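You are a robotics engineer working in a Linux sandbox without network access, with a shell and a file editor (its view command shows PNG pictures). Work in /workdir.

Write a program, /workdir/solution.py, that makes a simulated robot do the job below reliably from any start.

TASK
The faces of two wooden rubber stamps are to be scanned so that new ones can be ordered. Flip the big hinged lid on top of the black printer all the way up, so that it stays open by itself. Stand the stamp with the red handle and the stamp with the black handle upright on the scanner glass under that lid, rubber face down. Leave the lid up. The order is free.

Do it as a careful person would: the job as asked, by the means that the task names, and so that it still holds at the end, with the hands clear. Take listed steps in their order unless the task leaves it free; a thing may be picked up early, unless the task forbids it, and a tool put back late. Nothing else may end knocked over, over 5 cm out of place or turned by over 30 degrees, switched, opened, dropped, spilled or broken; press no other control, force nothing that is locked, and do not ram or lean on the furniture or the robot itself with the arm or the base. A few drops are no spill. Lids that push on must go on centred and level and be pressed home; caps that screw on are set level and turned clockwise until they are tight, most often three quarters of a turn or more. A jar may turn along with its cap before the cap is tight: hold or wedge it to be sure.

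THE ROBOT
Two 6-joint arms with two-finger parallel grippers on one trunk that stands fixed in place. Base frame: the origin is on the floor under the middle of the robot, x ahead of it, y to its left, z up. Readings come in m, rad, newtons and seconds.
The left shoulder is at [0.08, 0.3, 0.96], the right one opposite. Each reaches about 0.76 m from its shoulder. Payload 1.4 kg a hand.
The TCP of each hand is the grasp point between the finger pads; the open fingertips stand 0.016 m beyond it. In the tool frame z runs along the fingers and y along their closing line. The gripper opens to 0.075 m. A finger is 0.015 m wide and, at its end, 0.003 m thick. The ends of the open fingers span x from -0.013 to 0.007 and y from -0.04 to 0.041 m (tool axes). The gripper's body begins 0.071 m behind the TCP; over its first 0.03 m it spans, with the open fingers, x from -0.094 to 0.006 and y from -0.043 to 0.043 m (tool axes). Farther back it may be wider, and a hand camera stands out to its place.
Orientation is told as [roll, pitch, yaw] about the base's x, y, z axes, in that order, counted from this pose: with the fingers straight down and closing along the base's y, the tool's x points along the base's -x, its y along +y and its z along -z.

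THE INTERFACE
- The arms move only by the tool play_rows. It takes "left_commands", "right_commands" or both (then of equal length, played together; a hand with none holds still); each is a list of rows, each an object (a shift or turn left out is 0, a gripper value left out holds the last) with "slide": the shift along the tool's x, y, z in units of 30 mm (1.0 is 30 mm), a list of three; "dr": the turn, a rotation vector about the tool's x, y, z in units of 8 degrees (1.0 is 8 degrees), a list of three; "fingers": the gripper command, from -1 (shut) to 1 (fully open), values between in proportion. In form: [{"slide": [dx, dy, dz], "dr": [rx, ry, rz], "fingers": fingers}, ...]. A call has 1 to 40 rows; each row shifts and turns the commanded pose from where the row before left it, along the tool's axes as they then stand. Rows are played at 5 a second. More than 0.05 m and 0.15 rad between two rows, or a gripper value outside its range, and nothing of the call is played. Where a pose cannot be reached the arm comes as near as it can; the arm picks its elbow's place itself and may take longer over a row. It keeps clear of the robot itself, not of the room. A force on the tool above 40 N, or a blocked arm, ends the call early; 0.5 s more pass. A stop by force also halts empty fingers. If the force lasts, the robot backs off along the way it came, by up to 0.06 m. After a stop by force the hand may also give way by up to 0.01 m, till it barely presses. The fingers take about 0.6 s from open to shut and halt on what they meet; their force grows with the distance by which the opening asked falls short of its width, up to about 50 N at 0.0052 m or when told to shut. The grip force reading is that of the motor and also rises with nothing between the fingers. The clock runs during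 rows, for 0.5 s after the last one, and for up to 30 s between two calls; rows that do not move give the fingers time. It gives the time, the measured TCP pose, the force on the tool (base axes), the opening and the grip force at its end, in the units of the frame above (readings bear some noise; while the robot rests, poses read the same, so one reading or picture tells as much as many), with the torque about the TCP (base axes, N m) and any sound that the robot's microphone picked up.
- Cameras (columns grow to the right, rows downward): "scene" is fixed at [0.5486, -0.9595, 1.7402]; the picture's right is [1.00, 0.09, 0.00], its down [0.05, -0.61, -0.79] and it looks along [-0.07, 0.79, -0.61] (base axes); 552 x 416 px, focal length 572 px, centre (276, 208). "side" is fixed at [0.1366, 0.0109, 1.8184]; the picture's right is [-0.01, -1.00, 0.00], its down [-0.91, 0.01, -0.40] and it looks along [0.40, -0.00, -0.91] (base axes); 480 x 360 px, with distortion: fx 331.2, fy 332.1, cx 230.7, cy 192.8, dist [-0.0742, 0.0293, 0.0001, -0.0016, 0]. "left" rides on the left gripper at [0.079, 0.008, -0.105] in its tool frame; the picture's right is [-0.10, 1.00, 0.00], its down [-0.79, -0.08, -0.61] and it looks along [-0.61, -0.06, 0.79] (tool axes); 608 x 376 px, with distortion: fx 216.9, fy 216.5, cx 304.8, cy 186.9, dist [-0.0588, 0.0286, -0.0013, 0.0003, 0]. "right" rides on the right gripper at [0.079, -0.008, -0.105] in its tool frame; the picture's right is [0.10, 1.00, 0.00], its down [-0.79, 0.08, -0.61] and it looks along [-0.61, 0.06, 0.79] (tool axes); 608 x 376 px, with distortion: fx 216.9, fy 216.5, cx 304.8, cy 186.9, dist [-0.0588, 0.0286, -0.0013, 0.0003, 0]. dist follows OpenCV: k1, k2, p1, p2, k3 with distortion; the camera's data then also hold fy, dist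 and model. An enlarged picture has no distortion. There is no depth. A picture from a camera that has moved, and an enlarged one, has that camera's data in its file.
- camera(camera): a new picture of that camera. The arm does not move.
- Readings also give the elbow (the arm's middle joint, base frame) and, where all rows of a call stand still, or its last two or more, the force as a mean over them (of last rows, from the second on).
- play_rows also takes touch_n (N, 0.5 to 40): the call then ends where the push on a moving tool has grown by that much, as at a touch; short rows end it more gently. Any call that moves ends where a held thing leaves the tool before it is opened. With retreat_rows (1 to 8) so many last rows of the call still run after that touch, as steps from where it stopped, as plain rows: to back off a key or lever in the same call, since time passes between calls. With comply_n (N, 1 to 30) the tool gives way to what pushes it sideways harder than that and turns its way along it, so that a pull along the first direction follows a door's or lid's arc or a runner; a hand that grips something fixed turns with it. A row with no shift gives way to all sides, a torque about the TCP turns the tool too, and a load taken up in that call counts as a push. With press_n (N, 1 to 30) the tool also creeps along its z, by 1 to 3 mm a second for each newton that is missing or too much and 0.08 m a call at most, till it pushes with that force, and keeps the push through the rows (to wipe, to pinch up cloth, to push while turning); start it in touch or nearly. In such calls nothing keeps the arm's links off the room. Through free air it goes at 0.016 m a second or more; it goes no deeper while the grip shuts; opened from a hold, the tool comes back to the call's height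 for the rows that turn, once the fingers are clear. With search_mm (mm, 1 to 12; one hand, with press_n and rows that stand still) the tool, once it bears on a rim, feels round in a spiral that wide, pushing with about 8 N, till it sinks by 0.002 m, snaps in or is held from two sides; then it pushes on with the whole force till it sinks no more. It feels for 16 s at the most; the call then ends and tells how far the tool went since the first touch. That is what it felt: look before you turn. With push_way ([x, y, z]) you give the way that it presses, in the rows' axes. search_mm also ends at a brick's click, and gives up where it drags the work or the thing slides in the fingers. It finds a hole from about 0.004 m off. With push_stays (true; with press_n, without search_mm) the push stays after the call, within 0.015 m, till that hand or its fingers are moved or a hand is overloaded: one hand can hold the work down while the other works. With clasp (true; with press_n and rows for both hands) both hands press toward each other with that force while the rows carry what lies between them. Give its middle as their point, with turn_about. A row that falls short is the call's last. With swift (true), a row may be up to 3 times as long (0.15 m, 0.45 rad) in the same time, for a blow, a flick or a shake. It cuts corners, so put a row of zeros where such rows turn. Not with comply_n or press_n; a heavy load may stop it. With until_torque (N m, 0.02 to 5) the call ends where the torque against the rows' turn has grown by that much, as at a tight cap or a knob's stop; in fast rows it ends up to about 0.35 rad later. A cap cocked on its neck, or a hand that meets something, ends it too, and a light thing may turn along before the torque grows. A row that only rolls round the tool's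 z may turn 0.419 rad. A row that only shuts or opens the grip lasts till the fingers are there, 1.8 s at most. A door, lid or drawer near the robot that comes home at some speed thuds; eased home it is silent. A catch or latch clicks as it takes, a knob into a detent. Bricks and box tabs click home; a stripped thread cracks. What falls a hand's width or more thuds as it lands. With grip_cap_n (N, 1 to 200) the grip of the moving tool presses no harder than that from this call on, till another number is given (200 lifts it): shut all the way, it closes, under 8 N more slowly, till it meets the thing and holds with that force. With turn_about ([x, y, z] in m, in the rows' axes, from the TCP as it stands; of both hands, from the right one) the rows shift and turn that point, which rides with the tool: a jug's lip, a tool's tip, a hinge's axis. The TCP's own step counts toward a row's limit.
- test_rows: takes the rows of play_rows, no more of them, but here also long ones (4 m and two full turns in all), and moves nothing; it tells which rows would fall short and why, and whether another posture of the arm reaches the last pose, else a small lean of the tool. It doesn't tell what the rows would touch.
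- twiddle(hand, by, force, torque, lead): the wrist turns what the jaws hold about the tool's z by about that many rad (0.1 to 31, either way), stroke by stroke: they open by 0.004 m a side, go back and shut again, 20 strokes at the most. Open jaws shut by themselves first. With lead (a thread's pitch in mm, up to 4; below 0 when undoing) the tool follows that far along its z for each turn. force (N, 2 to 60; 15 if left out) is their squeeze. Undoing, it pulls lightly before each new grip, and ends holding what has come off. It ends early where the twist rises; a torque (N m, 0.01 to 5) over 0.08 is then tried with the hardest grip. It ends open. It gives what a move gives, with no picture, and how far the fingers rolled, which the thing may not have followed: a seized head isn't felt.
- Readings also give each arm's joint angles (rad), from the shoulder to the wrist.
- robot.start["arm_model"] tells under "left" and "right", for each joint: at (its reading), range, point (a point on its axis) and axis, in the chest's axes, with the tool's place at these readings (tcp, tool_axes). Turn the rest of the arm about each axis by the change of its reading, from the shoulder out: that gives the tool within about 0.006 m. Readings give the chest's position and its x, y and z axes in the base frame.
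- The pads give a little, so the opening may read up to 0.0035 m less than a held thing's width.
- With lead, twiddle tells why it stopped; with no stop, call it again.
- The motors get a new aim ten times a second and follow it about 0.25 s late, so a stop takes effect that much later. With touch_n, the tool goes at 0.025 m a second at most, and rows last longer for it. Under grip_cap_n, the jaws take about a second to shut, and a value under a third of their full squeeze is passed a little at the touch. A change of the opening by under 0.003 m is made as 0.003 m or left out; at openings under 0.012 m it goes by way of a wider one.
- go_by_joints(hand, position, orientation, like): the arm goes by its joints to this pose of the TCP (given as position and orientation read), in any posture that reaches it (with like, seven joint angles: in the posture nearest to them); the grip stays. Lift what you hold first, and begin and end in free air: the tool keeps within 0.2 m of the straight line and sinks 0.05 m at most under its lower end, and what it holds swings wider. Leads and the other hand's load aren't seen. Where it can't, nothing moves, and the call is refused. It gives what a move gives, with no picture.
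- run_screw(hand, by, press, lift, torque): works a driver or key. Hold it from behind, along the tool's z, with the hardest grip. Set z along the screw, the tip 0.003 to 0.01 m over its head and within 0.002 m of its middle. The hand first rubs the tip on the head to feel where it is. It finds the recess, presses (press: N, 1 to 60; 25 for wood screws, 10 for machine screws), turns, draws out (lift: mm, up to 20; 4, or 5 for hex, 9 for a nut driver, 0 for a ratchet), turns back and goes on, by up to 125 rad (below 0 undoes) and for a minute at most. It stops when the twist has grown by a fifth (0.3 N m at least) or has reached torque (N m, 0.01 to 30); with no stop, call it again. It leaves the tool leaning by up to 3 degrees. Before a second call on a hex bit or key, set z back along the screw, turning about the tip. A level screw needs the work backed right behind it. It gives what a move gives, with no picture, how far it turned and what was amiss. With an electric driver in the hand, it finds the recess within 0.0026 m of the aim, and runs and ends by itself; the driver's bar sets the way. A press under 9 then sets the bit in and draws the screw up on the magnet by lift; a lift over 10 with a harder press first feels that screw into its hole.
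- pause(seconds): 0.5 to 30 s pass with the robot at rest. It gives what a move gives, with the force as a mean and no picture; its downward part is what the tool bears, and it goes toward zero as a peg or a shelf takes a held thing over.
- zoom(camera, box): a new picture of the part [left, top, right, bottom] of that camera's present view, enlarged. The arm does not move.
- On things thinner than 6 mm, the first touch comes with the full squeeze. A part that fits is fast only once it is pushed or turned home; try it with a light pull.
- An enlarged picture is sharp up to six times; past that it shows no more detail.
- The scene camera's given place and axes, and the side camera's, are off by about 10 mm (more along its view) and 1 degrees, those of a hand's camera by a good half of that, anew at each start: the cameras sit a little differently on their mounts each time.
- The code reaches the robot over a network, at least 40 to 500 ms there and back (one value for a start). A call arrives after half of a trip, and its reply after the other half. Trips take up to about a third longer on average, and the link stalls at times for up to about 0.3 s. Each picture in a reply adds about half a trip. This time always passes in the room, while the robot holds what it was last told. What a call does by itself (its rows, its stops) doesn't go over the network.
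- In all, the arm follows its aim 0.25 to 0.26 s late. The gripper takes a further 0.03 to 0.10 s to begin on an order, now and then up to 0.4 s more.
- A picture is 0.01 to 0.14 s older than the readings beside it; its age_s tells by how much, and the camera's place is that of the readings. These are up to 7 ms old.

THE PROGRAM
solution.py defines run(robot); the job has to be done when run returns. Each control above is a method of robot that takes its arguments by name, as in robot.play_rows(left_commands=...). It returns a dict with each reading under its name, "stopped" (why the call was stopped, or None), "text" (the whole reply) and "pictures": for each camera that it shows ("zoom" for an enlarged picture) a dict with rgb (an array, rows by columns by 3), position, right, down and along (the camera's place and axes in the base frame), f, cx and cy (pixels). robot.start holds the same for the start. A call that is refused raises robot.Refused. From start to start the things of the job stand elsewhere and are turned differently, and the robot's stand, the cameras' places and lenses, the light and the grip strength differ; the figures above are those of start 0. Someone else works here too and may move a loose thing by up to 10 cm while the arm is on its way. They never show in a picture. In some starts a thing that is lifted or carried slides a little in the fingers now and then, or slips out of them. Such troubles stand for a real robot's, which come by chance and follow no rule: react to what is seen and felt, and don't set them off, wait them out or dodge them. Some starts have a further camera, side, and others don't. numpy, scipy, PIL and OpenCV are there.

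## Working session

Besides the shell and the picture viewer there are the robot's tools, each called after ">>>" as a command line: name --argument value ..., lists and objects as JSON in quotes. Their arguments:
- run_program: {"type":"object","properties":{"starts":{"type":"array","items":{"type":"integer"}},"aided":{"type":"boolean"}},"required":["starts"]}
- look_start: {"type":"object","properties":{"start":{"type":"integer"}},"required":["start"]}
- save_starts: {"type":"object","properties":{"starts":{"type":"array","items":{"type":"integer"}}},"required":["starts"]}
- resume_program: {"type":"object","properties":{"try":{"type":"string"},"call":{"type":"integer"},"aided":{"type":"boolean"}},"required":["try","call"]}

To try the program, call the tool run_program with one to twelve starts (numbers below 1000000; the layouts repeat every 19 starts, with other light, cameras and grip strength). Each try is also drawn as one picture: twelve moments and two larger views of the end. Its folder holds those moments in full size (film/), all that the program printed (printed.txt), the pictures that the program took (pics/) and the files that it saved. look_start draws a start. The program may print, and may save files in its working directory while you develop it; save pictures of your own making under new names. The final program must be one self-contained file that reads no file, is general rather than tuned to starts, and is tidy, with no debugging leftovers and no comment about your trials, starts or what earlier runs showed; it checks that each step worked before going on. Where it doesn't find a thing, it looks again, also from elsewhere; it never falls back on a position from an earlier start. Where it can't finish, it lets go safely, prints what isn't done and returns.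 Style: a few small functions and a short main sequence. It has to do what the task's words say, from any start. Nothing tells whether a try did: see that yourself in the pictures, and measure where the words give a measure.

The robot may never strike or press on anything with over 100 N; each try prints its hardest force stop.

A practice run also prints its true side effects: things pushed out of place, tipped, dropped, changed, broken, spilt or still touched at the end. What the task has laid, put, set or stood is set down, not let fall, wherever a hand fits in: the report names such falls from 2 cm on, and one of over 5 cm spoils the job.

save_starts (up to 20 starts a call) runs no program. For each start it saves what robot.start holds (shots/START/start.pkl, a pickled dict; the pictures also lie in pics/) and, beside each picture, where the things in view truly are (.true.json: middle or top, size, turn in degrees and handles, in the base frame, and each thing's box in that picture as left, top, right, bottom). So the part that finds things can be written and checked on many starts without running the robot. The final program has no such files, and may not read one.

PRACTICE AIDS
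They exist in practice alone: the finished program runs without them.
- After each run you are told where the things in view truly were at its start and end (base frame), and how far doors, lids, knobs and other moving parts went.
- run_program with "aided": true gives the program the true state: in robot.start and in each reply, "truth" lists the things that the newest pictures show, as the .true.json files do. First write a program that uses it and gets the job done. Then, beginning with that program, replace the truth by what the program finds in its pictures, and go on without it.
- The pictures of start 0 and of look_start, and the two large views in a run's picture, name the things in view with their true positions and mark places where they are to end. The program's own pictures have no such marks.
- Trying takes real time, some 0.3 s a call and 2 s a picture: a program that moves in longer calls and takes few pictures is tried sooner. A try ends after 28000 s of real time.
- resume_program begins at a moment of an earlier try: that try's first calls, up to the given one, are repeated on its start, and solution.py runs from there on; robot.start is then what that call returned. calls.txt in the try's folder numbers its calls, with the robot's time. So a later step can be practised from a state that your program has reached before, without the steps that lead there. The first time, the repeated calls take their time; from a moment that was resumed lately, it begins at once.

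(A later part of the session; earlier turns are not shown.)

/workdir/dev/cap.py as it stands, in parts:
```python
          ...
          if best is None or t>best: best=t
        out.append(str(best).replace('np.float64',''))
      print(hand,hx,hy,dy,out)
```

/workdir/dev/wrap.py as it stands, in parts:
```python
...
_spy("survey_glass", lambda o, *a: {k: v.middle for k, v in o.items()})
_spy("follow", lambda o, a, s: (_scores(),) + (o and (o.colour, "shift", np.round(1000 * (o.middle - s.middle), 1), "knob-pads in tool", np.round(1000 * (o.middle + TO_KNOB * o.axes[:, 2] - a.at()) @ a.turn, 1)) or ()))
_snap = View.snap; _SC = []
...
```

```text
start 59: the program ran to its end; ended at 203 s after 157 calls; force stops 1, the hardest at 40 N; side effects: none; picture: runs/028_start59/film.png
truly, at the start (base frame, m): scanner lid middle [0.714, -0.12, 0.855], turned to -0.0 degrees (shut 0.0, open 88.0); paid stamp middle [0.41, 0.15, 0.754], turned 158.0 degrees; scanner glass top [0.713, -0.12, 0.842], turned -90.0 degrees; true copy stamp middle [0.592, 0.072, 0.754], turned -146.0 degrees; printer power key middle [0.611, -0.304, 0.864], slid to -0.0 (shut 0.0, open 0.002); paper slip middle [0.474, -0.145, 0.72], its own corners [[0.465, -0.195, 0.72], [0.524, -0.13, 0.72], [0.484, -0.094, 0.72], [0.425, -0.159, 0.72]], 100% lying open; printer copy key middle [0.637, -0.304, 0.864], slid to -0.0 (shut 0.0, open 0.002); printer output flap middle [0.585, -0.152, 0.787], turned to 0.0 degrees (shut 0.0, open 88.0); printer test page key middle [0.663, -0.304, 0.864], slid to -0.0 (shut 0.0, open 0.002); handwritten note middle [0.595, -0.454, 0.75], its own corners [[0.502, -0.502, 0.75], [0.676, -0.521, 0.75], [0.688, -0.406, 0.75], [0.514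, -0.388, 0.75]], 100% lying open; printer head cleaning key middle [0.689, -0.304, 0.864], slid to -0.0 (shut 0.0, open 0.002); paper cassette middle [0.659, -0.152, 0.734], slid to 0.0 (shut 0.0, open 0.165); wad of copy paper middle [0.673, -0.152, 0.733], turned -90.0 degrees; usb lead middle [0.594, -0.593, 0.768]; power strip switch middle [0.717, -0.481, 0.783], turned to 12.0 degrees (shut -12.0, open 12.0); printer middle [0.731, -0.152, 0.794], turned -90.0 degrees
truly, at the end (base frame, m): scanner lid middle [0.837, -0.119, 0.987], turned to 88.0 degrees (shut 0.0, open 88.0); paid stamp middle [0.703, -0.037, 0.876], turned 176.0 degrees; scanner glass top [0.723, -0.12, 0.842], turned -90.0 degrees; true copy stamp middle [0.662, -0.092, 0.876], turned -157.0 degrees; printer power key middle [0.621, -0.304, 0.864], slid to -0.0 (shut 0.0, open 0.002); printer copy key middle [0.647, -0.304, 0.864], slid to -0.0 (shut 0.0, open 0.002); printer test page key middle [0.673, -0.304, 0.864], slid to -0.0 (shut 0.0, open 0.002); printer head cleaning key middle [0.699, -0.304, 0.864], slid to -0.0 (shut 0.0, open 0.002); paper slip middle [0.474, -0.145, 0.72], its own corners [[0.465, -0.195, 0.72], [0.524, -0.13, 0.72], [0.484, -0.094, 0.72], [0.425, -0.159, 0.72]], 100% lying open; printer output flap middle [0.595, -0.152, 0.787], turned to 0.0 degrees (shut 0.0, open 88.0); handwritten note middle [0.595, -0.454, 0.75], its own corners [[0.502, -0.502, 0.75], [0.676, -0.52, 0.75], [0.688, -0.406, 0.75], [0.514, -0.388, 0.75]], 100% lying open; usb lead middle [0.594, -0.593, 0.768]; power strip switch middle [0.717, -0.476, 0.783], turned to 12.0 degrees (shut -12.0, open 12.0); paper cassette middle [0.669, -0.152, 0.734], slid to 0.0 (shut 0.0, open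 0.165); wad of copy paper middle [0.683, -0.152, 0.733], turned -90.0 degrees; calculator zero key middle [0.511, -0.687, 0.781], slid to -0.0 (shut 0.0, open 0.002)
truly, parts that move: scanner lid turns from 0 (shut) to 88 (open) degrees: -0 at the start, -0 to 88 on the way, 88 at the end; printer power key slides from 0 (shut) to 2 (open) mm: -0 at the start, -0 to -0 on the way, -0 at the end; printer copy key slides from 0 (shut) to 2 (open) mm: -0 at the start, -0 to -0 on the way, -0 at the end; printer output flap turns from 0 (shut) to 88 (open) degrees: 0 at the start, 0 to 0 on the way, 0 at the end; printer test page key slides from 0 (shut) to 2 (open) mm: -0 at the start, -0 to -0 on the way, -0 at the end; printer head cleaning key slides from 0 (shut) to 2 (open) mm: -0 at the start, -0 to -0 on the way, -0 at the end; paper cassette slides from 0 (shut) to 165 (open) mm: 0 at the start, 0 to 0 on the way, 0 at the end; power strip switch turns from -12 (shut) to 12 (open) degrees: 12 at the start, 12 to 12 on the way, 12 at the end

start 60: the program ran to its end; ended at 251 s after 157 calls; force stops 0; side effects: none; picture: runs/028_start60/film.png
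truly, at the start (base frame, m): scanner lid middle [0.664, -0.12, 0.855], turned to -0.0 degrees (shut 0.0, open 88.0); paid stamp middle [0.498, 0.175, 0.754], turned -22.0 degrees; scanner glass top [0.663, -0.12, 0.842], turned -90.0 degrees; true copy stamp middle [0.52, 0.247, 0.754], turned 109.0 degrees; printer power key middle [0.561, -0.304, 0.864], slid to -0.0 (shut 0.0, open 0.002); printer copy key middle [0.587, -0.304, 0.864], slid to -0.0 (shut 0.0, open 0.002); printer test page key middle [0.613, -0.304, 0.864], slid to -0.0 (shut 0.0, open 0.002); printer output flap middle [0.535, -0.152, 0.787], turned to 0.0 degrees (shut 0.0, open 88.0); paper slip middle [0.424, -0.145, 0.72], its own corners [[0.415, -0.195, 0.72], [0.474, -0.13, 0.72], [0.434, -0.094, 0.72], [0.375, -0.159, 0.72]], 100% lying open; printer head cleaning key middle [0.639, -0.304, 0.864], slid to -0.0 (shut 0.0, open 0.002); handwritten note middle [0.545, -0.454, 0.75], its own corners [[0.452, -0.502, 0.75], [0.626, -0.521, 0.75], [0.638, -0.406, 0.75], [0.464, -0.388, 0.75]], 100% lying open; paper cassette middle [0.609, -0.152, 0.734], slid to 0.0 (shut 0.0, open 0.165); wad of copy paper middle [0.623, -0.152, 0.733], turned -90.0 degrees; power strip switch middle [0.667, -0.481, 0.783], turned to 12.0 degrees (shut -12.0, open 12.0); usb lead middle [0.544, -0.593, 0.768]; printer middle [0.681, -0.152, 0.794], turned -90.0 degrees
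truly, at the end (base frame, m): scanner lid middle [0.784, -0.119, 0.987], turned to 88.0 degrees (shut 0.0, open 88.0); paid stamp middle [0.61, -0.093, 0.876], turned -42.0 degrees; scanner glass top [0.669, -0.121, 0.842], turned -89.0 degrees; true copy stamp middle [0.648, -0.037, 0.876], turned 85.0 degrees; printer power key middle [0.569, -0.306, 0.864], slid to -0.0 (shut 0.0, open 0.002); printer copy key middle [0.595, -0.306, 0.864], slid to -0.0 (shut 0.0, open 0.002); printer test page key middle [0.621, -0.306, 0.864], slid to -0.0 (shut 0.0, open 0.002); printer head cleaning key middle [0.647, -0.305, 0.864], slid to -0.0 (shut 0.0, open 0.002); printer output flap middle [0.542, -0.155, 0.787], turned to 0.0 degrees (shut 0.0, open 88.0); handwritten note middle [0.545, -0.454, 0.75], its own corners [[0.452, -0.502, 0.75], [0.626, -0.521, 0.75], [0.638, -0.406, 0.75], [0.464, -0.388, 0.75]], 100% lying open; paper slip middle [0.424, -0.145, 0.72], its own corners [[0.415, -0.195, 0.72], [0.474, -0.13, 0.72], [0.434, -0.094, 0.72], [0.375, -0.159, 0.72]], 100% lying open; usb lead middle [0.544, -0.593, 0.768]; power strip switch middle [0.667, -0.481, 0.783], turned to 12.0 degrees (shut -12.0, open 12.0); paper cassette middle [0.616, -0.154, 0.734], slid to 0.0 (shut 0.0, open 0.165); wad of copy paper middle [0.63, -0.154, 0.733], turned -89.0 degrees; printer plug middle [0.711, -0.471, 0.784], turned 12.0 degrees
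truly, parts that move: scanner lid turns from 0 (shut) to 88 (open) degrees: -0 at the start, -0 to 88 on the way, 88 at the end; printer power key slides from 0 (shut) to 2 (open) mm: -0 at the start, -0 to -0 on the way, -0 at the end; printer copy key slides from 0 (shut) to 2 (open) mm: -0 at the start, -0 to -0 on the way, -0 at the end; printer test page key slides from 0 (shut) to 2 (open) mm: -0 at the start, -0 to -0 on the way, -0 at the end; printer output flap turns from 0 (shut) to 88 (open) degrees: 0 at the start, 0 to 0 on the way, 0 at the end; printer head cleaning key slides from 0 (shut) to 2 (open) mm: -0 at the start, -0 to -0 on the way, -0 at the end; paper cassette slides from 0 (shut) to 165 (open) mm: 0 at the start, 0 to 0 on the way, 0 at the end; power strip switch turns from -12 (shut) to 12 (open) degrees: 12 at the start, 12 to 12 on the way, 12 at the end

start 61: the program ran to its end; ended at 185 s after 150 calls; force stops 0; side effects: none; picture: runs/028_start61/film.png
truly, at the start (base frame, m): scanner lid middle [0.714, -0.12, 0.855], turned to -0.0 degrees (shut 0.0, open 88.0); paid stamp middle [0.44, 0.084, 0.754], turned 40.0 degrees; scanner glass top [0.713, -0.12, 0.842], turned -90.0 degrees; true copy stamp middle [0.475, 0.162, 0.754], turned -30.0 degrees; printer power key middle [0.611, -0.304, 0.864], slid to -0.0 (shut 0.0, open 0.002); printer copy key middle [0.637, -0.304, 0.864], slid to -0.0 (shut 0.0, open 0.002); paper slip middle [0.474, -0.145, 0.72], its own corners [[0.465, -0.195, 0.72], [0.524, -0.13, 0.72], [0.484, -0.094, 0.72], [0.425, -0.159, 0.72]], 100% lying open; printer output flap middle [0.585, -0.152, 0.787], turned to 0.0 degrees (shut 0.0, open 88.0); printer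 test page key middle [0.663, -0.304, 0.864], slid to -0.0 (shut 0.0, open 0.002); handwritten note middle [0.595, -0.454, 0.75], its own corners [[0.502, -0.502, 0.75], [0.676, -0.521, 0.75], [0.688, -0.406, 0.75], [0.514, -0.388, 0.75]], 100% lying open; printer head cleaning key middle [0.689, -0.304, 0.864], slid to -0.0 (shut 0.0, open 0.002); paper cassette middle [0.659, -0.152, 0.734], slid to 0.0 (shut 0.0, open 0.165); wad of copy paper middle [0.673, -0.152, 0.733], turned -90.0 degrees; usb lead middle [0.594, -0.593, 0.768]; power strip switch middle [0.717, -0.481, 0.783], turned to 12.0 degrees (shut -12.0, open 12.0); printer middle [0.731, -0.152, 0.794], turned -90.0 degrees
truly, at the end (base frame, m): scanner lid middle [0.836, -0.119, 0.987], turned to 88.0 degrees (shut 0.0, open 88.0); paid stamp middle [0.7, -0.041, 0.876], turned 42.0 degrees; scanner glass top [0.722, -0.12, 0.842], turned -90.0 degrees; true copy stamp middle [0.662, -0.093, 0.876], turned -44.0 degrees; printer power key middle [0.621, -0.305, 0.864], slid to -0.0 (shut 0.0, open 0.002); printer copy key middle [0.647, -0.305, 0.864], slid to -0.0 (shut 0.0, open 0.002); printer test page key middle [0.673, -0.305, 0.864], slid to -0.0 (shut 0.0, open 0.002); paper slip middle [0.474, -0.145, 0.72], its own corners [[0.465, -0.195, 0.72], [0.524, -0.13, 0.72], [0.484, -0.094, 0.72], [0.425, -0.159, 0.72]], 100% lying open; printer output flap middle [0.594, -0.153, 0.787], turned to 0.0 degrees (shut 0.0, open 88.0); printer head cleaning key middle [0.699, -0.304, 0.864], slid to -0.0 (shut 0.0, open 0.002); handwritten note middle [0.595, -0.454, 0.75], its own corners [[0.502, -0.502, 0.75], [0.676, -0.52, 0.75], [0.688, -0.406, 0.75], [0.514, -0.388, 0.75]], 100% lying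 open; usb lead middle [0.594, -0.593, 0.768]; paper cassette middle [0.668, -0.153, 0.734], slid to 0.0 (shut 0.0, open 0.165); power strip switch middle [0.717, -0.476, 0.783], turned to 12.0 degrees (shut -12.0, open 12.0); wad of copy paper middle [0.682, -0.153, 0.733], turned -90.0 degrees; calculator zero key middle [0.511, -0.687, 0.781], slid to -0.0 (shut 0.0, open 0.002)
truly, parts that move: scanner lid turns from 0 (shut) to 88 (open) degrees: -0 at the start, -0 to 88 on the way, 88 at the end; printer power key slides from 0 (shut) to 2 (open) mm: -0 at the start, -0 to -0 on the way, -0 at the end; printer copy key slides from 0 (shut) to 2 (open) mm: -0 at the start, -0 to -0 on the way, -0 at the end; printer output flap turns from 0 (shut) to 88 (open) degrees: 0 at the start, 0 to 0 on the way, 0 at the end; printer test page key slides from 0 (shut) to 2 (open) mm: -0 at the start, -0 to -0 on the way, -0 at the end; printer head cleaning key slides from 0 (shut) to 2 (open) mm: -0 at the start, -0 to -0 on the way, -0 at the end; paper cassette slides from 0 (shut) to 165 (open) mm: 0 at the start, 0 to 0 on the way, 0 at the end; power strip switch turns from -12 (shut) to 12 (open) degrees: 12 at the start, 12 to 12 on the way, 12 at the end

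start 62: the program ran to its end; ended at 191 s after 145 calls; force stops 0; side effects: none; picture: runs/028_start62/film.png
truly, at the start (base frame, m): scanner lid middle [0.714, -0.07, 0.855], turned to -0.0 degrees (shut 0.0, open 88.0); paid stamp middle [0.593, 0.191, 0.754], turned 108.0 degrees; scanner glass top [0.713, -0.07, 0.842], turned -90.0 degrees; true copy stamp middle [0.501, 0.214, 0.754], turned -96.0 degrees; printer power key middle [0.611, -0.254, 0.864], slid to -0.0 (shut 0.0, open 0.002); printer copy key middle [0.637, -0.254, 0.864], slid to -0.0 (shut 0.0, open 0.002); handwritten note middle [0.595, -0.404, 0.75], its own corners [[0.502, -0.452, 0.75], [0.676, -0.471, 0.75], [0.688, -0.356, 0.75], [0.514, -0.338, 0.75]], 100% lying open; printer test page key middle [0.663, -0.254, 0.864], slid to -0.0 (shut 0.0, open 0.002); paper slip middle [0.474, -0.095, 0.72], its own corners [[0.465, -0.145, 0.72], [0.524, -0.08, 0.72], [0.484, -0.044, 0.72], [0.425, -0.109, 0.72]], 100% lying open; printer output flap middle [0.585, -0.102, 0.787], turned to 0.0 degrees (shut 0.0, open 88.0); printer head cleaning key middle [0.689, -0.254, 0.864], slid to -0.0 (shut 0.0, open 0.002); usb lead middle [0.594, -0.543, 0.768]; power strip switch middle [0.717, -0.431, 0.783], turned to 12.0 degrees (shut -12.0, open 12.0); paper cassette middle [0.659, -0.102, 0.734], slid to 0.0 (shut 0.0, open 0.165); calculator zero key middle [0.511, -0.637, 0.781], slid to -0.0 (shut 0.0, open 0.002); wad of copy paper middle [0.673, -0.102, 0.733], turned -90.0 degrees
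truly, at the end (base frame, m): scanner lid middle [0.836, -0.069, 0.987], turned to 88.0 degrees (shut 0.0, open 88.0); paid stamp middle [0.698, 0.023, 0.876], turned 96.0 degrees; scanner glass top [0.721, -0.071, 0.842], turned -90.0 degrees; true copy stamp middle [0.652, -0.034, 0.876], turned -115.0 degrees; printer power key middle [0.621, -0.256, 0.864], slid to -0.0 (shut 0.0, open 0.002); printer copy key middle [0.647, -0.255, 0.864], slid to -0.0 (shut 0.0, open 0.002); printer test page key middle [0.673, -0.255, 0.864], slid to -0.0 (shut 0.0, open 0.002); handwritten note middle [0.595, -0.404, 0.75], its own corners [[0.502, -0.452, 0.75], [0.676, -0.47, 0.75], [0.688, -0.356, 0.75], [0.514, -0.338, 0.75]], 100% lying open; printer head cleaning key middle [0.699, -0.255, 0.864], slid to -0.0 (shut 0.0, open 0.002); paper slip middle [0.474, -0.095, 0.72], its own corners [[0.465, -0.145, 0.72], [0.524, -0.08, 0.72], [0.484, -0.044, 0.72], [0.425, -0.109, 0.72]], 100% lying open; printer output flap middle [0.594, -0.104, 0.787], turned to 0.0 degrees (shut 0.0, open 88.0); usb lead middle [0.594, -0.543, 0.768]; calculator zero key middle [0.511, -0.637, 0.781], slid to -0.0 (shut 0.0, open 0.002); power strip switch middle [0.717, -0.426, 0.783], turned to 12.0 degrees (shut -12.0, open 12.0); calculator point key middle [0.53, -0.64, 0.781], slid to -0.0 (shut 0.0, open 0.002); calculator double zero key middle [0.507, -0.657, 0.781], slid to -0.0 (shut 0.0, open 0.002)
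truly, parts that move: scanner lid turns from 0 (shut) to 88 (open) degrees: -0 at the start, -0 to 88 on the way, 88 at the end; printer power key slides from 0 (shut) to 2 (open) mm: -0 at the start, -0 to -0 on the way, -0 at the end; printer copy key slides from 0 (shut) to 2 (open) mm: -0 at the start, -0 to -0 on the way, -0 at the end; printer test page key slides from 0 (shut) to 2 (open) mm: -0 at the start, -0 to -0 on the way, -0 at the end; printer output flap turns from 0 (shut) to 88 (open) degrees: 0 at the start, 0 to 0 on the way, 0 at the end; printer head cleaning key slides from 0 (shut) to 2 (open) mm: -0 at the start, -0 to -0 on the way, -0 at the end; power strip switch turns from -12 (shut) to 12 (open) degrees: 12 at the start, 12 to 12 on the way, 12 at the end; paper cassette slides from 0 (shut) to 165 (open) mm: 0 at the start, 0 to 0 on the way, 0 at the end

start 63: the program ran to its end; ended at 177 s after 149 calls; force stops 0; side effects: none; picture: runs/028_start63/film.png
truly, at the start (base frame, m): scanner lid middle [0.664, -0.07, 0.855], turned to -0.0 degrees (shut 0.0, open 88.0); paid stamp middle [0.502, 0.243, 0.754], turned 14.0 degrees; scanner glass top [0.663, -0.07, 0.842], turned -90.0 degrees; true copy stamp middle [0.412, 0.216, 0.754], turned -128.0 degrees; printer power key middle [0.561, -0.254, 0.864], slid to -0.0 (shut 0.0, open 0.002); printer copy key middle [0.587, -0.254, 0.864], slid to -0.0 (shut 0.0, open 0.002); printer test page key middle [0.613, -0.254, 0.864], slid to -0.0 (shut 0.0, open 0.002); handwritten note middle [0.545, -0.404, 0.75], its own corners [[0.452, -0.452, 0.75], [0.626, -0.471, 0.75], [0.638, -0.356, 0.75], [0.464, -0.338, 0.75]], 100% lying open; printer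 head cleaning key middle [0.639, -0.254, 0.864], slid to -0.0 (shut 0.0, open 0.002); printer output flap middle [0.535, -0.102, 0.787], turned to 0.0 degrees (shut 0.0, open 88.0); paper slip middle [0.424, -0.095, 0.72], its own corners [[0.415, -0.145, 0.72], [0.474, -0.08, 0.72], [0.434, -0.044, 0.72], [0.375, -0.109, 0.72]], 100% lying open; usb lead middle [0.544, -0.543, 0.768]; power strip switch middle [0.667, -0.431, 0.783], turned to 12.0 degrees (shut -12.0, open 12.0); paper cassette middle [0.609, -0.102, 0.734], slid to 0.0 (shut 0.0, open 0.165); wad of copy paper middle [0.623, -0.102, 0.733], turned -90.0 degrees; printer plug middle [0.711, -0.421, 0.784], turned 12.0 degrees
truly, at the end (base frame, m): scanner lid middle [0.788, -0.07, 0.987], turned to 88.0 degrees (shut 0.0, open 88.0); paid stamp middle [0.657, 0.024, 0.876], turned -4.0 degrees; scanner glass top [0.673, -0.071, 0.842], turned -90.0 degrees; true copy stamp middle [0.627, -0.04, 0.876], turned -123.0 degrees; printer power key middle [0.571, -0.255, 0.864], slid to -0.0 (shut 0.0, open 0.002); printer copy key middle [0.597, -0.255, 0.864], slid to -0.0 (shut 0.0, open 0.002); printer test page key middle [0.623, -0.255, 0.864], slid to -0.0 (shut 0.0, open 0.002); handwritten note middle [0.545, -0.404, 0.75], its own corners [[0.452, -0.452, 0.75], [0.626, -0.47, 0.75], [0.638, -0.356, 0.75], [0.464, -0.338, 0.75]], 100% lying open; printer head cleaning key middle [0.649, -0.255, 0.864], slid to -0.0 (shut 0.0, open 0.002); printer output flap middle [0.545, -0.103, 0.787], turned to 0.0 degrees (shut 0.0, open 88.0); paper slip middle [0.424, -0.095, 0.72], its own corners [[0.415, -0.145, 0.72], [0.474, -0.08, 0.72], [0.434, -0.044, 0.72], [0.375, -0.109, 0.72]], 100%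 lying open; usb lead middle [0.544, -0.543, 0.768]; power strip switch middle [0.667, -0.426, 0.783], turned to 12.0 degrees (shut -12.0, open 12.0); calculator zero key middle [0.461, -0.637, 0.781], slid to -0.0 (shut 0.0, open 0.002); calculator point key middle [0.48, -0.64, 0.781], slid to -0.0 (shut 0.0, open 0.002); printer plug middle [0.711, -0.418, 0.784], turned 10.0 degrees
truly, parts that move: scanner lid turns from 0 (shut) to 88 (open) degrees: -0 at the start, -0 to 88 on the way, 88 at the end; printer power key slides from 0 (shut) to 2 (open) mm: -0 at the start, -0 to -0 on the way, -0 at the end; printer copy key slides from 0 (shut) to 2 (open) mm: -0 at the start, -0 to -0 on the way, -0 at the end; printer test page key slides from 0 (shut) to 2 (open) mm: -0 at the start, -0 to -0 on the way, -0 at the end; printer head cleaning key slides from 0 (shut) to 2 (open) mm: -0 at the start, -0 to -0 on the way, -0 at the end; printer output flap turns from 0 (shut) to 88 (open) degrees: 0 at the start, 0 to 0 on the way, 0 at the end; power strip switch turns from -12 (shut) to 12 (open) degrees: 12 at the start, 12 to 12 on the way, 12 at the end; paper cassette slides from 0 (shut) to 165 (open) mm: 0 at the start, 0 to 0 on the way, 0 at the end

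start 64: the program ran to its end; ended at 191 s after 161 calls; force stops 0; side effects: none; picture: runs/028_start64/film.png
truly, at the start (base frame, m): scanner lid middle [0.664, -0.07, 0.855], turned to -0.0 degrees (shut 0.0, open 88.0); paid stamp middle [0.505, 0.155, 0.754], turned 93.0 degrees; scanner glass top [0.663, -0.07, 0.842], turned -90.0 degrees; true copy stamp middle [0.428, 0.283, 0.754], turned 63.0 degrees; printer power key middle [0.561, -0.254, 0.864], slid to -0.0 (shut 0.0, open 0.002); printer copy key middle [0.587, -0.254, 0.864], slid to -0.0 (shut 0.0, open 0.002); printer test page key middle [0.613, -0.254, 0.864], slid to -0.0 (shut 0.0, open 0.002); handwritten note middle [0.545, -0.404, 0.75], its own corners [[0.452, -0.452, 0.75], [0.626, -0.471, 0.75], [0.638, -0.356, 0.75], [0.464, -0.338, 0.75]], 100% lying open; printer head cleaning key middle [0.639, -0.254, 0.864], slid to -0.0 (shut 0.0, open 0.002); printer output flap middle [0.535, -0.102, 0.787], turned to 0.0 degrees (shut 0.0, open 88.0); paper slip middle [0.424, -0.095, 0.72], its own corners [[0.415, -0.145, 0.72], [0.474, -0.08, 0.72], [0.434, -0.044, 0.72], [0.375, -0.109, 0.72]], 100% lying open; usb lead middle [0.544, -0.543, 0.768]; power strip switch middle [0.667, -0.431, 0.783], turned to 12.0 degrees (shut -12.0, open 12.0); paper cassette middle [0.609, -0.102, 0.734], slid to 0.0 (shut 0.0, open 0.165); wad of copy paper middle [0.623, -0.102, 0.733], turned -90.0 degrees; printer plug middle [0.711, -0.421, 0.784], turned 12.0 degrees
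truly, at the end (base frame, m): scanner lid middle [0.787, -0.07, 0.987], turned to 88.0 degrees (shut 0.0, open 88.0); paid stamp middle [0.625, -0.04, 0.876], turned 82.0 degrees; scanner glass top [0.672, -0.07, 0.842], turned -90.0 degrees; true copy stamp middle [0.656, 0.017, 0.876], turned 39.0 degrees; printer power key middle [0.569, -0.253, 0.864], slid to -0.0 (shut 0.0, open 0.002); printer copy key middle [0.595, -0.253, 0.864], slid to -0.0 (shut 0.0, open 0.002); printer test page key middle [0.621, -0.253, 0.864], slid to -0.0 (shut 0.0, open 0.002); printer head cleaning key middle [0.647, -0.253, 0.864], slid to -0.0 (shut 0.0, open 0.002); handwritten note middle [0.545, -0.404, 0.75], its own corners [[0.452, -0.452, 0.75], [0.626, -0.471, 0.75], [0.638, -0.356, 0.75], [0.464, -0.338, 0.75]], 100% lying open; printer output flap middle [0.544, -0.101, 0.787], turned to 0.0 degrees (shut 0.0, open 88.0); usb lead middle [0.544, -0.543, 0.768]; paper slip middle [0.424, -0.095, 0.72], its own corners [[0.415, -0.145, 0.72], [0.474, -0.08, 0.72], [0.434, -0.044, 0.72], [0.375, -0.109, 0.72]], 100% lying open; power strip switch middle [0.667, -0.431, 0.783], turned to 12.0 degrees (shut -12.0, open 12.0); calculator zero key middle [0.461, -0.637, 0.781], slid to -0.0 (shut 0.0, open 0.002); calculator point key middle [0.48, -0.64, 0.781], slid to -0.0 (shut 0.0, open 0.002); printer plug middle [0.711, -0.421, 0.784], turned 12.0 degrees
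truly, parts that move: scanner lid turns from 0 (shut) to 88 (open) degrees: -0 at the start, -0 to 88 on the way, 88 at the end; printer power key slides from 0 (shut) to 2 (open) mm: -0 at the start, -0 to -0 on the way, -0 at the end; printer copy key slides from 0 (shut) to 2 (open) mm: -0 at the start, -0 to -0 on the way, -0 at the end; printer test page key slides from 0 (shut) to 2 (open) mm: -0 at the start, -0 to -0 on the way, -0 at the end; printer head cleaning key slides from 0 (shut) to 2 (open) mm: -0 at the start, -0 to -0 on the way, -0 at the end; printer output flap turns from 0 (shut) to 88 (open) degrees: 0 at the start, 0 to 0 on the way, 0 at the end; power strip switch turns from -12 (shut) to 12 (open) degrees: 12 at the start, 12 to 12 on the way, 12 at the end; paper cassette slides from 0 (shut) to 165 (open) mm: 0 at the start, 0 to 0 on the way, 0 at the end

start 65: the program ran to its end; ended at 225 s after 148 calls; force stops 1, the hardest at 40 N; side effects: none; picture: runs/028_start65/film.png
truly, at the start (base frame, m): scanner lid middle [0.714, -0.12, 0.855], turned to -0.0 degrees (shut 0.0, open 88.0); paid stamp middle [0.433, 0.215, 0.754], turned 44.0 degrees; scanner glass top [0.713, -0.12, 0.842], turned -90.0 degrees; true copy stamp middle [0.533, 0.302, 0.754], turned 100.0 degrees; printer power key middle [0.611, -0.304, 0.864], slid to -0.0 (shut 0.0, open 0.002); paper slip middle [0.474, -0.145, 0.72], its own corners [[0.465, -0.195, 0.72], [0.524, -0.13, 0.72], [0.484, -0.094, 0.72], [0.425, -0.159, 0.72]], 100% lying open; printer copy key middle [0.637, -0.304, 0.864], slid to -0.0 (shut 0.0, open 0.002); printer output flap middle [0.585, -0.152, 0.787], turned to 0.0 degrees (shut 0.0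, open 88.0); printer test page key middle [0.663, -0.304, 0.864], slid to -0.0 (shut 0.0, open 0.002); handwritten note middle [0.595, -0.454, 0.75], its own corners [[0.502, -0.502, 0.75], [0.676, -0.521, 0.75], [0.688, -0.406, 0.75], [0.514, -0.388, 0.75]], 100% lying open; printer head cleaning key middle [0.689, -0.304, 0.864], slid to -0.0 (shut 0.0, open 0.002); paper cassette middle [0.659, -0.152, 0.734], slid to 0.0 (shut 0.0, open 0.165); wad of copy paper middle [0.673, -0.152, 0.733], turned -90.0 degrees; usb lead middle [0.594, -0.593, 0.768]; power strip switch middle [0.717, -0.481, 0.783], turned to 12.0 degrees (shut -12.0, open 12.0); printer middle [0.731, -0.152, 0.794], turned -90.0 degrees
truly, at the end (base frame, m): scanner lid middle [0.837, -0.119, 0.987], turned to 88.0 degrees (shut 0.0, open 88.0); paid stamp middle [0.705, -0.036, 0.876], turned 17.0 degrees; scanner glass top [0.722, -0.12, 0.842], turned -90.0 degrees; true copy stamp middle [0.667, -0.094, 0.876], turned 67.0 degrees; printer power key middle [0.621, -0.304, 0.864], slid to -0.0 (shut 0.0, open 0.002); printer copy key middle [0.647, -0.304, 0.864], slid to -0.0 (shut 0.0, open 0.002); printer test page key middle [0.673, -0.304, 0.864], slid to -0.0 (shut 0.0, open 0.002); paper slip middle [0.474, -0.145, 0.72], its own corners [[0.465, -0.195, 0.72], [0.524, -0.13, 0.72], [0.484, -0.094, 0.72], [0.425, -0.159, 0.72]], 100% lying open; printer head cleaning key middle [0.699, -0.304, 0.864], slid to -0.0 (shut 0.0, open 0.002); printer output flap middle [0.595, -0.153, 0.787], turned to 0.0 degrees (shut 0.0, open 88.0); handwritten note middle [0.595, -0.454, 0.75], its own corners [[0.502, -0.502, 0.75], [0.676, -0.52, 0.75], [0.688, -0.406, 0.75], [0.514, -0.388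, 0.75]], 100% lying open; usb lead middle [0.594, -0.593, 0.768]; paper cassette middle [0.668, -0.152, 0.734], slid to 0.0 (shut 0.0, open 0.165); power strip switch middle [0.717, -0.476, 0.783], turned to 12.0 degrees (shut -12.0, open 12.0); wad of copy paper middle [0.682, -0.152, 0.733], turned -90.0 degrees; calculator zero key middle [0.511, -0.687, 0.781], slid to -0.0 (shut 0.0, open 0.002)
truly, parts that move: scanner lid turns from 0 (shut) to 88 (open) degrees: -0 at the start, -0 to 88 on the way, 88 at the end; printer power key slides from 0 (shut) to 2 (open) mm: -0 at the start, -0 to -0 on the way, -0 at the end; printer copy key slides from 0 (shut) to 2 (open) mm: -0 at the start, -0 to -0 on the way, -0 at the end; printer output flap turns from 0 (shut) to 88 (open) degrees: 0 at the start, 0 to 0 on the way, 0 at the end; printer test page key slides from 0 (shut) to 2 (open) mm: -0 at the start, -0 to -0 on the way, -0 at the end; printer head cleaning key slides from 0 (shut) to 2 (open) mm: -0 at the start, -0 to -0 on the way, -0 at the end; paper cassette slides from 0 (shut) to 165 (open) mm: 0 at the start, 0 to 0 on the way, 0 at the end; power strip switch turns from -12 (shut) to 12 (open) degrees: 12 at the start, 12 to 12 on the way, 12 at the end

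start 66: the program ran to its end; ended at 201 s after 166 calls; force stops 1, the hardest at 40 N; side effects: none; picture: runs/028_start66/film.png
truly, at the start (base frame, m): scanner lid middle [0.714, -0.07, 0.855], turned to -0.0 degrees (shut 0.0, open 88.0); paid stamp middle [0.463, 0.246, 0.754], turned -36.0 degrees; scanner glass top [0.713, -0.07, 0.842], turned -90.0 degrees; true copy stamp middle [0.582, 0.153, 0.754], turned -24.0 degrees; printer power key middle [0.611, -0.254, 0.864], slid to -0.0 (shut 0.0, open 0.002); printer copy key middle [0.637, -0.254, 0.864], slid to -0.0 (shut 0.0, open 0.002); handwritten note middle [0.595, -0.404, 0.75], its own corners [[0.502, -0.452, 0.75], [0.676, -0.471, 0.75], [0.688, -0.356, 0.75], [0.514, -0.338, 0.75]], 100% lying open; printer test page key middle [0.663, -0.254, 0.864], slid to -0.0 (shut 0.0, open 0.002); paper slip middle [0.474, -0.095, 0.72], its own corners [[0.465, -0.145, 0.72], [0.524, -0.08, 0.72], [0.484, -0.044, 0.72], [0.425, -0.109, 0.72]], 100% lying open; printer output flap middle [0.585, -0.102, 0.787], turned to 0.0 degrees (shut 0.0, open 88.0); printer head cleaning key middle [0.689, -0.254, 0.864], slid to -0.0 (shut 0.0, open 0.002); usb lead middle [0.594, -0.543, 0.768]; power strip switch middle [0.717, -0.431, 0.783], turned to 12.0 degrees (shut -12.0, open 12.0); paper cassette middle [0.659, -0.102, 0.734], slid to 0.0 (shut 0.0, open 0.165); calculator zero key middle [0.511, -0.637, 0.781], slid to -0.0 (shut 0.0, open 0.002); wad of copy paper middle [0.673, -0.102, 0.733], turned -90.0 degrees
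truly, at the end (base frame, m): scanner lid middle [0.838, -0.07, 0.987], turned to 88.0 degrees (shut 0.0, open 88.0); paid stamp middle [0.654, -0.039, 0.876], turned -59.0 degrees; scanner glass top [0.723, -0.07, 0.842], turned -90.0 degrees; true copy stamp middle [0.706, 0.01, 0.876], turned -33.0 degrees; printer power key middle [0.621, -0.254, 0.864], slid to -0.0 (shut 0.0, open 0.002); printer copy key middle [0.647, -0.254, 0.864], slid to -0.0 (shut 0.0, open 0.002); printer test page key middle [0.673, -0.254, 0.864], slid to -0.0 (shut 0.0, open 0.002); handwritten note middle [0.595, -0.404, 0.75], its own corners [[0.502, -0.452, 0.75], [0.676, -0.47, 0.75], [0.688, -0.356, 0.75], [0.514, -0.338, 0.75]], 100% lying open; printer head cleaning key middle [0.699, -0.254, 0.864], slid to -0.0 (shut 0.0, open 0.002); paper slip middle [0.474, -0.095, 0.72], its own corners [[0.465, -0.145, 0.72], [0.524, -0.08, 0.72], [0.484, -0.044, 0.72], [0.425, -0.109, 0.72]], 100% lying open; printer output flap middle [0.595, -0.102, 0.787], turned to 0.0 degrees (shut 0.0, open 88.0); usb lead middle [0.594, -0.543, 0.768]; calculator zero key middle [0.511, -0.637, 0.781], slid to -0.0 (shut 0.0, open 0.002); calculator point key middle [0.53, -0.64, 0.781], slid to -0.0 (shut 0.0, open 0.002); power strip switch middle [0.717, -0.427, 0.783], turned to 12.0 degrees (shut -12.0, open 12.0); calculator double zero key middle [0.507, -0.657, 0.781], slid to -0.0 (shut 0.0, open 0.002)
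truly, parts that move: scanner lid turns from 0 (shut) to 88 (open) degrees: -0 at the start, -0 to 88 on the way, 88 at the end; printer power key slides from 0 (shut) to 2 (open) mm: -0 at the start, -0 to -0 on the way, -0 at the end; printer copy key slides from 0 (shut) to 2 (open) mm: -0 at the start, -0 to -0 on the way, -0 at the end; printer test page key slides from 0 (shut) to 2 (open) mm: -0 at the start, -0 to -0 on the way, -0 at the end; printer output flap turns from 0 (shut) to 88 (open) degrees: 0 at the start, 0 to 0 on the way, 0 at the end; printer head cleaning key slides from 0 (shut) to 2 (open) mm: -0 at the start, -0 to -0 on the way, -0 at the end; power strip switch turns from -12 (shut) to 12 (open) degrees: 12 at the start, 12 to 12 on the way, 12 at the end; paper cassette slides from 0 (shut) to 165 (open) mm: 0 at the start, 0 to 0 on the way, 0 at the end

start 67: the program ran to its end; ended at 188 s after 152 calls; force stops 0; side effects: none; picture: runs/028_start67/film.png
truly, at the start (base frame, m): scanner lid middle [0.714, -0.07, 0.855], turned to -0.0 degrees (shut 0.0, open 88.0); paid stamp middle [0.598, 0.171, 0.754], turned 145.0 degrees; scanner glass top [0.713, -0.07, 0.842], turned -90.0 degrees; true copy stamp middle [0.486, 0.336, 0.754], turned -40.0 degrees; printer power key middle [0.611, -0.254, 0.864], slid to -0.0 (shut 0.0, open 0.002); printer copy key middle [0.637, -0.254, 0.864], slid to -0.0 (shut 0.0, open 0.002); handwritten note middle [0.595, -0.404, 0.75], its own corners [[0.502, -0.452, 0.75], [0.676, -0.471, 0.75], [0.688, -0.356, 0.75], [0.514, -0.338, 0.75]], 100% lying open; printer test page key middle [0.663, -0.254, 0.864], slid to -0.0 (shut 0.0, open 0.002); paper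 slip middle [0.474, -0.095, 0.72], its own corners [[0.465, -0.145, 0.72], [0.524, -0.08, 0.72], [0.484, -0.044, 0.72], [0.425, -0.109, 0.72]], 100% lying open; printer output flap middle [0.585, -0.102, 0.787], turned to 0.0 degrees (shut 0.0, open 88.0); printer head cleaning key middle [0.689, -0.254, 0.864], slid to -0.0 (shut 0.0, open 0.002); usb lead middle [0.594, -0.543, 0.768]; power strip switch middle [0.717, -0.431, 0.783], turned to 12.0 degrees (shut -12.0, open 12.0); paper cassette middle [0.659, -0.102, 0.734], slid to 0.0 (shut 0.0, open 0.165); wad of copy paper middle [0.673, -0.102, 0.733], turned -90.0 degrees; calculator zero key middle [0.511, -0.637, 0.781], slid to -0.0 (shut 0.0, open 0.002)
truly, at the end (base frame, m): scanner lid middle [0.838, -0.07, 0.987], turned to 88.0 degrees (shut 0.0, open 88.0); paid stamp middle [0.697, 0.015, 0.876], turned 135.0 degrees; scanner glass top [0.723, -0.07, 0.842], turned -90.0 degrees; true copy stamp middle [0.654, -0.047, 0.876], turned -74.0 degrees; printer power key middle [0.621, -0.254, 0.864], slid to -0.0 (shut 0.0, open 0.002); printer copy key middle [0.647, -0.254, 0.864], slid to -0.0 (shut 0.0, open 0.002); printer test page key middle [0.673, -0.254, 0.864], slid to -0.0 (shut 0.0, open 0.002); handwritten note middle [0.595, -0.404, 0.75], its own corners [[0.502, -0.452, 0.75], [0.676, -0.47, 0.75], [0.688, -0.356, 0.75], [0.514, -0.338, 0.75]], 100% lying open; printer head cleaning key middle [0.699, -0.254, 0.864], slid to -0.0 (shut 0.0, open 0.002); paper slip middle [0.474, -0.095, 0.72], its own corners [[0.465, -0.145, 0.72], [0.524, -0.08, 0.72], [0.484, -0.044, 0.72], [0.425, -0.109, 0.72]], 100% lying open; printer output flap middle [0.595, -0.102, 0.787], turned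 to 0.0 degrees (shut 0.0, open 88.0); usb lead middle [0.594, -0.543, 0.768]; calculator zero key middle [0.511, -0.637, 0.781], slid to -0.0 (shut 0.0, open 0.002); power strip switch middle [0.717, -0.426, 0.783], turned to 12.0 degrees (shut -12.0, open 12.0); calculator point key middle [0.53, -0.64, 0.781], slid to -0.0 (shut 0.0, open 0.002); calculator double zero key middle [0.507, -0.657, 0.781], slid to -0.0 (shut 0.0, open 0.002)
truly, parts that move: scanner lid turns from 0 (shut) to 88 (open) degrees: -0 at the start, -0 to 88 on the way, 88 at the end; printer power key slides from 0 (shut) to 2 (open) mm: -0 at the start, -0 to -0 on the way, -0 at the end; printer copy key slides from 0 (shut) to 2 (open) mm: -0 at the start, -0 to -0 on the way, -0 at the end; printer test page key slides from 0 (shut) to 2 (open) mm: -0 at the start, -0 to -0 on the way, -0 at the end; printer output flap turns from 0 (shut) to 88 (open) degrees: 0 at the start, 0 to 0 on the way, 0 at the end; printer head cleaning key slides from 0 (shut) to 2 (open) mm: -0 at the start, -0 to -0 on the way, -0 at the end; power strip switch turns from -12 (shut) to 12 (open) degrees: 12 at the start, 12 to 12 on the way, 12 at the end; paper cassette slides from 0 (shut) to 165 (open) mm: 0 at the start, 0 to 0 on the way, 0 at the end
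```

```bash
cd /workdir; cp dev/main.py dev/main_v4.py; for r in runs/028_*; do echo "## $r"; grep -h "stopped\|OUT-OF" $r/log.txt | cut -c1-200; grep -h "== follow" $r/log.txt | sed -E 's/array//g; s/np.float64//g' | awk '{printf "%s\n",$0}' | grep -v "shift" ; grep -c "== close_in" $r/log.txt; done 2>&1 | head -80
```

```text
## runs/028_start50
2
## runs/028_start57
2
## runs/028_start58
2
## runs/028_start59
ease_home:560 t95 [ 0.2489 -0.0969  0.1807] e [-5.8  3.5 15.1] [ 0. -3. -0.] F [-7.  0.  0.] w 0.0 el43 stopped in row 2 (right hand): the force on the tool passed its limit at 40 N (the reading lid 8
2
## runs/028_start60
2
## runs/028_start61
2
## runs/028_start62
2
## runs/028_start63
prise_lid:527 t46 [-0.0184 -0.0665 -0.0002] e [ -32.6   -0.2 -132.5] [-11.  24.   6.] F [-1.  0. -1.] w 0.06 el110 stopped in row 2 (right hand): the arm was blocked (hand on something outside); the c
2
## runs/028_start64
prise_lid:527 t54 [ 0.0135 -0.0657  0.0125] e [ -27.1    1.  -116.6] [-12.  22.   4.] F [0. 1. 0.] w 0.06 el106 stopped in row 2 (right hand): the arm was blocked (hand on something outside); the comm
2
## runs/028_start65
ease_home:560 t105 [ 0.2454 -0.095   0.1727] e [-6.1  3.4 13.9] [ 0. -3. -1.] F [-10.   0.   0.] w 0.0 el40 stopped in row 2 (right hand): the force on the tool passed its limit at 40 N (the reading l
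2
## runs/028_start66
ease_home:560 t92 [ 0.2592 -0.0912  0.1764] e [-6.8  6.5 15.1] [ 0. -3. -1.] F [ 1.  0. -1.] w 0.0 el37 stopped in row 2 (right hand): the force on the tool passed its limit at 40 N (the reading lid 8
2
## runs/028_start67
prise_lid:527 t51 [-0.0024 -0.0902  0.0045] e [ -34.5   -1.5 -116.2] [-10.  22.   3.] F [-4. -2.  1.] w 0.0602 el97 stopped in row 2 (right hand): the arm was blocked (hand on something outside); the 
2
```

```bash
cd /workdir; for r in runs/028_*; do echo "## $r $(grep -h -B1 '^set_down' $r/log.txt | grep '== follow' | sed -E 's/array//g; s/knob-pads in tool/kp/; s/== follow//; s/  +/ /g; s/[(),\x27]//g' | tr '\n' '|')"; done; for s in 59 63; do grep -h "^ease_home\|^swing_lid\|^prise" runs/028_start$s/log.txt | sed -E 's/ \| (paid|true).*//; s/  +/ /g; s/ w 0\.0[0-9]*//' | tail -12 | cut -c1-190; echo; done
```

```text
## runs/028_start50  [0.95] black shift [-0.2 -0.8 0.6] kp [ 0.9 -0.4 -0.9]| [0.98] red shift [-1.7 1.5 1.7] kp [ 1.5 -0.2 -3.6]|
## runs/028_start57  [0.98] red shift [-0.2 0.3 -0. ] kp [-1.5 1.4 -0.1]| [0.94] black shift [0.1 0.3 0.5] kp [ 0.1 1.8 -2.9]|
## runs/028_start58  [0.9] black shift [-0.7 -0.3 0.2] kp [ 2.8 0.  -2.5]| [0.98] red shift [-0.3 0.1 0.4] kp [ 2.1 -0.4 -2.6]|
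## runs/028_start59  [0.99] black shift [ 0.9 -0.3 0.2] kp [ 0.1 -1.  -0.4]| [0.97] red shift [-0.7 1.2 0.3] kp [-0.3 -0.9 -1.9]|
## runs/028_start60  [0.87] red shift [-1.6 1.1 0.8] kp [ 1.1 0.6 -2.3]| [0.89] black shift [0.6 2.2 1.8] kp [-1.8 1.  -3.8]|
## runs/028_start61  [0.98] black shift [-0.5 -0.7 1.1] kp [-0.3 -1.3 -1.7]| [0.93] red shift [-0.4 1.2 1.4] kp [ 1.  -0.8 -1.8]|
## runs/028_start62  [0.83] black shift [ 2.8 -1.5 0.7] kp [-2.6 1.5 -0.9]| [0.95] red shift [-0.9 0.7 0.8] kp [ 0.7 1.  -2.2]|
## runs/028_start63  [0.92] black shift [ 0.8 -1.  0.3] kp [-0.4 -0.6 -0.4]| [0.93] red shift [ 0.5 -0.5 0.6] kp [ 1.1 -0.4 -2. ]|
## runs/028_start64  [0.97] red shift [0.3 0.4 0.4] kp [ 0.3 1.2 -2.8]| [0.96] black shift [0.5 0.3 0.5] kp [ 0.6 0.8 -3.3]|
## runs/028_start65  [0.98] black shift [ 0.7 -1.4 0.8] kp [-2.1 -1.1 1. ]| [1.0] red shift [-0.6 -1.6 0.8] kp [-2.5 -0.5 -1.2]|
## runs/028_start66  [0.9] red shift [ 0.2 -1.1 0.5] kp [-0.5 -0.4 -1.8]| [0.94] black shift [1.1 0.1 0.5] kp [-0.3 -0.1 -0.4]|
## runs/028_start67  [0.97] black shift [-1.6 -5.  -0.3] kp [ 0.1 -1.8 -0.3]| [0.97] red shift [ 0.4 -0.4 0. ] kp [ 0.3 -1.3 -1. ]|
swing_lid:550 t78 [ 0.1964 -0.1001 0.1647] e [ -0.1 13. -28.9] [-0. 5. 1.] F [-15. 0. -1.] el75 lid 71.2 piv [0.848, -0.152]
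ease_home:560 t84 [ 0.2217 -0.098 0.1732] e [-3. 2.3 8.1] [ 0. -1. 0.] F [-10. -0. 0.] el62 lid 79.4 piv [0.848, -0.152]
ease_home:560 t86 [ 0.2258 -0.098 0.1741] e [-1.9 2.2 9. ] [ 0. -1. -0.] F [-12. -0. 1.] el60 lid 80.6 piv [0.848, -0.152]
ease_home:560 t86 [ 0.2278 -0.098 0.1743] e [-2.9 2.3 9.3] [ 0. -1. -0.] F [-14. 0. 1.] el59 lid 81.3 piv [0.848, -0.152]
ease_home:560 t88 [ 0.2315 -0.0979 0.1755] e [-2.3 2.3 10.4] [ 0. -1. -0.] F [-12. -0. 1.] el56 lid 82.5 piv [0.848, -0.152]
ease_home:560 t89 [ 0.2347 -0.0977 0.176 ] e [-2.1 2.5 10.9] [ 0. -1. -0.] F [-18. -1. 2.] el54 lid 83.5 piv [0.848, -0.152]
ease_home:560 t90 [ 0.2383 -0.0975 0.177 ] e [-1.5 2.8 11.8] [ 0. -1. -0.] F [-10. -0. -0.] el52 lid 84.6 piv [0.848, -0.152]
ease_home:560 t91 [ 0.2404 -0.0973 0.1772] e [-2.4 3. 12. ] [ 0. -1. -0.] F [-14. -1. 0.] el50 lid 85.3 piv [0.848, -0.152]
ease_home:560 t92 [ 0.2436 -0.0973 0.1777] e [-2.2 3. 12.5] [ 0. -1. -0.] F [-12. -1. 1.] el48 lid 86.2 piv [0.848, -0.152]
ease_home:560 t93 [ 0.2467 -0.0976 0.1782] e [-2.1 2.6 13. ] [ 0. -1. 0.] F [-13. -1. 1.] el46 lid 87.3 piv [0.848, -0.152]
ease_home:560 t94 [ 0.2494 -0.0973 0.1784] e [-2.4 2.9 13.2] [ 0. -1. 0.] F [-16. -1. 1.] el44 lid 88.0 piv [0.848, -0.152]
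ease_home:560 t95 [ 0.2489 -0.0969 0.1807] e [-5.8 3.5 15.1] [ 0. -3. -0.] F [-7. 0. 0.] el43 stopped in row 2 (right hand): the force on the tool passed its limit at 40 N (the reading lid 8

swing_lid:550 t64 [ 0.1103 -0.0874 0.1382] e [ -4.8 0.2 -62.2] [-3. 10. -1.] F [-4. 0. -5.] el107 lid 48.3 piv [0.799, -0.103]
swing_lid:550 t65 [ 0.1312 -0.0888 0.1614] e [ -3.1 2.6 -52.8] [-2. 9. -0.] F [-3. 1. -5.] el103 lid 58.7 piv [0.799, -0.103]
swing_lid:550 t66 [ 0.1592 -0.0904 0.1779] e [ -3.8 5.9 -34.5] [-1. 6. 0.] F [-12. -2. -0.] el96 lid 69.7 piv [0.799, -0.103]
swing_lid:550 t66 [ 0.1668 -0.0907 0.1812] e [ -4.8 7.3 -29.3] [-1. 5. 1.] F [-12. -1. -1.] el94 lid 72.5 piv [0.799, -0.103]
ease_home:560 t72 [ 0.1915 -0.0903 0.189 ] e [-5.8 0.3 7.6] [ 0. -0. -0.] F [-10. -1. -3.] el85 lid 81.4 piv [0.799, -0.103]
ease_home:560 t74 [ 0.1946 -0.0904 0.1891] e [-5.7 0.2 7.7] [ 0. -0. -0.] F [-11. -1. -0.] el83 lid 82.5 piv [0.799, -0.103]
ease_home:560 t74 [ 0.1973 -0.0905 0.19 ] e [-6. 0.1 8.6] [ 0. -0. -0.] F [-10. -1. -1.] el83 lid 83.4 piv [0.799, -0.103]
ease_home:560 t76 [ 0.2011 -0.0904 0.1906] e [-5.2 0.3 9.2] [ 0. -1. -0.] F [-10. -0. -1.] el81 lid 84.7 piv [0.799, -0.103]
ease_home:560 t76 [ 0.2043 -0.0905 0.1911] e [-5. 0.2 9.7] [ 0. -1. -0.] F [-12. -2. -0.] el80 lid 85.8 piv [0.799, -0.103]
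ease_home:560 t77 [ 0.2071 -0.0905 0.192 ] e [-5.2 0.2 10.5] [ 0. -1. -0.] F [-10. -1. -0.] el78 lid 86.8 piv [0.799, -0.103]
ease_home:560 t78 [ 0.2103 -0.0907 0.1922] e [-5. 0. 10.7] [ 0. -1. -0.] F [-12. -2. 1.] el77 lid 87.9 piv [0.799, -0.103]
ease_home:560 t79 [ 0.2111 -0.0905 0.1919] e [-7.2 0.1 10.4] [ 0. -1. -0.] F [-22. -5. -0.] el77 lid 88.0 piv [0.799, -0.103]
```

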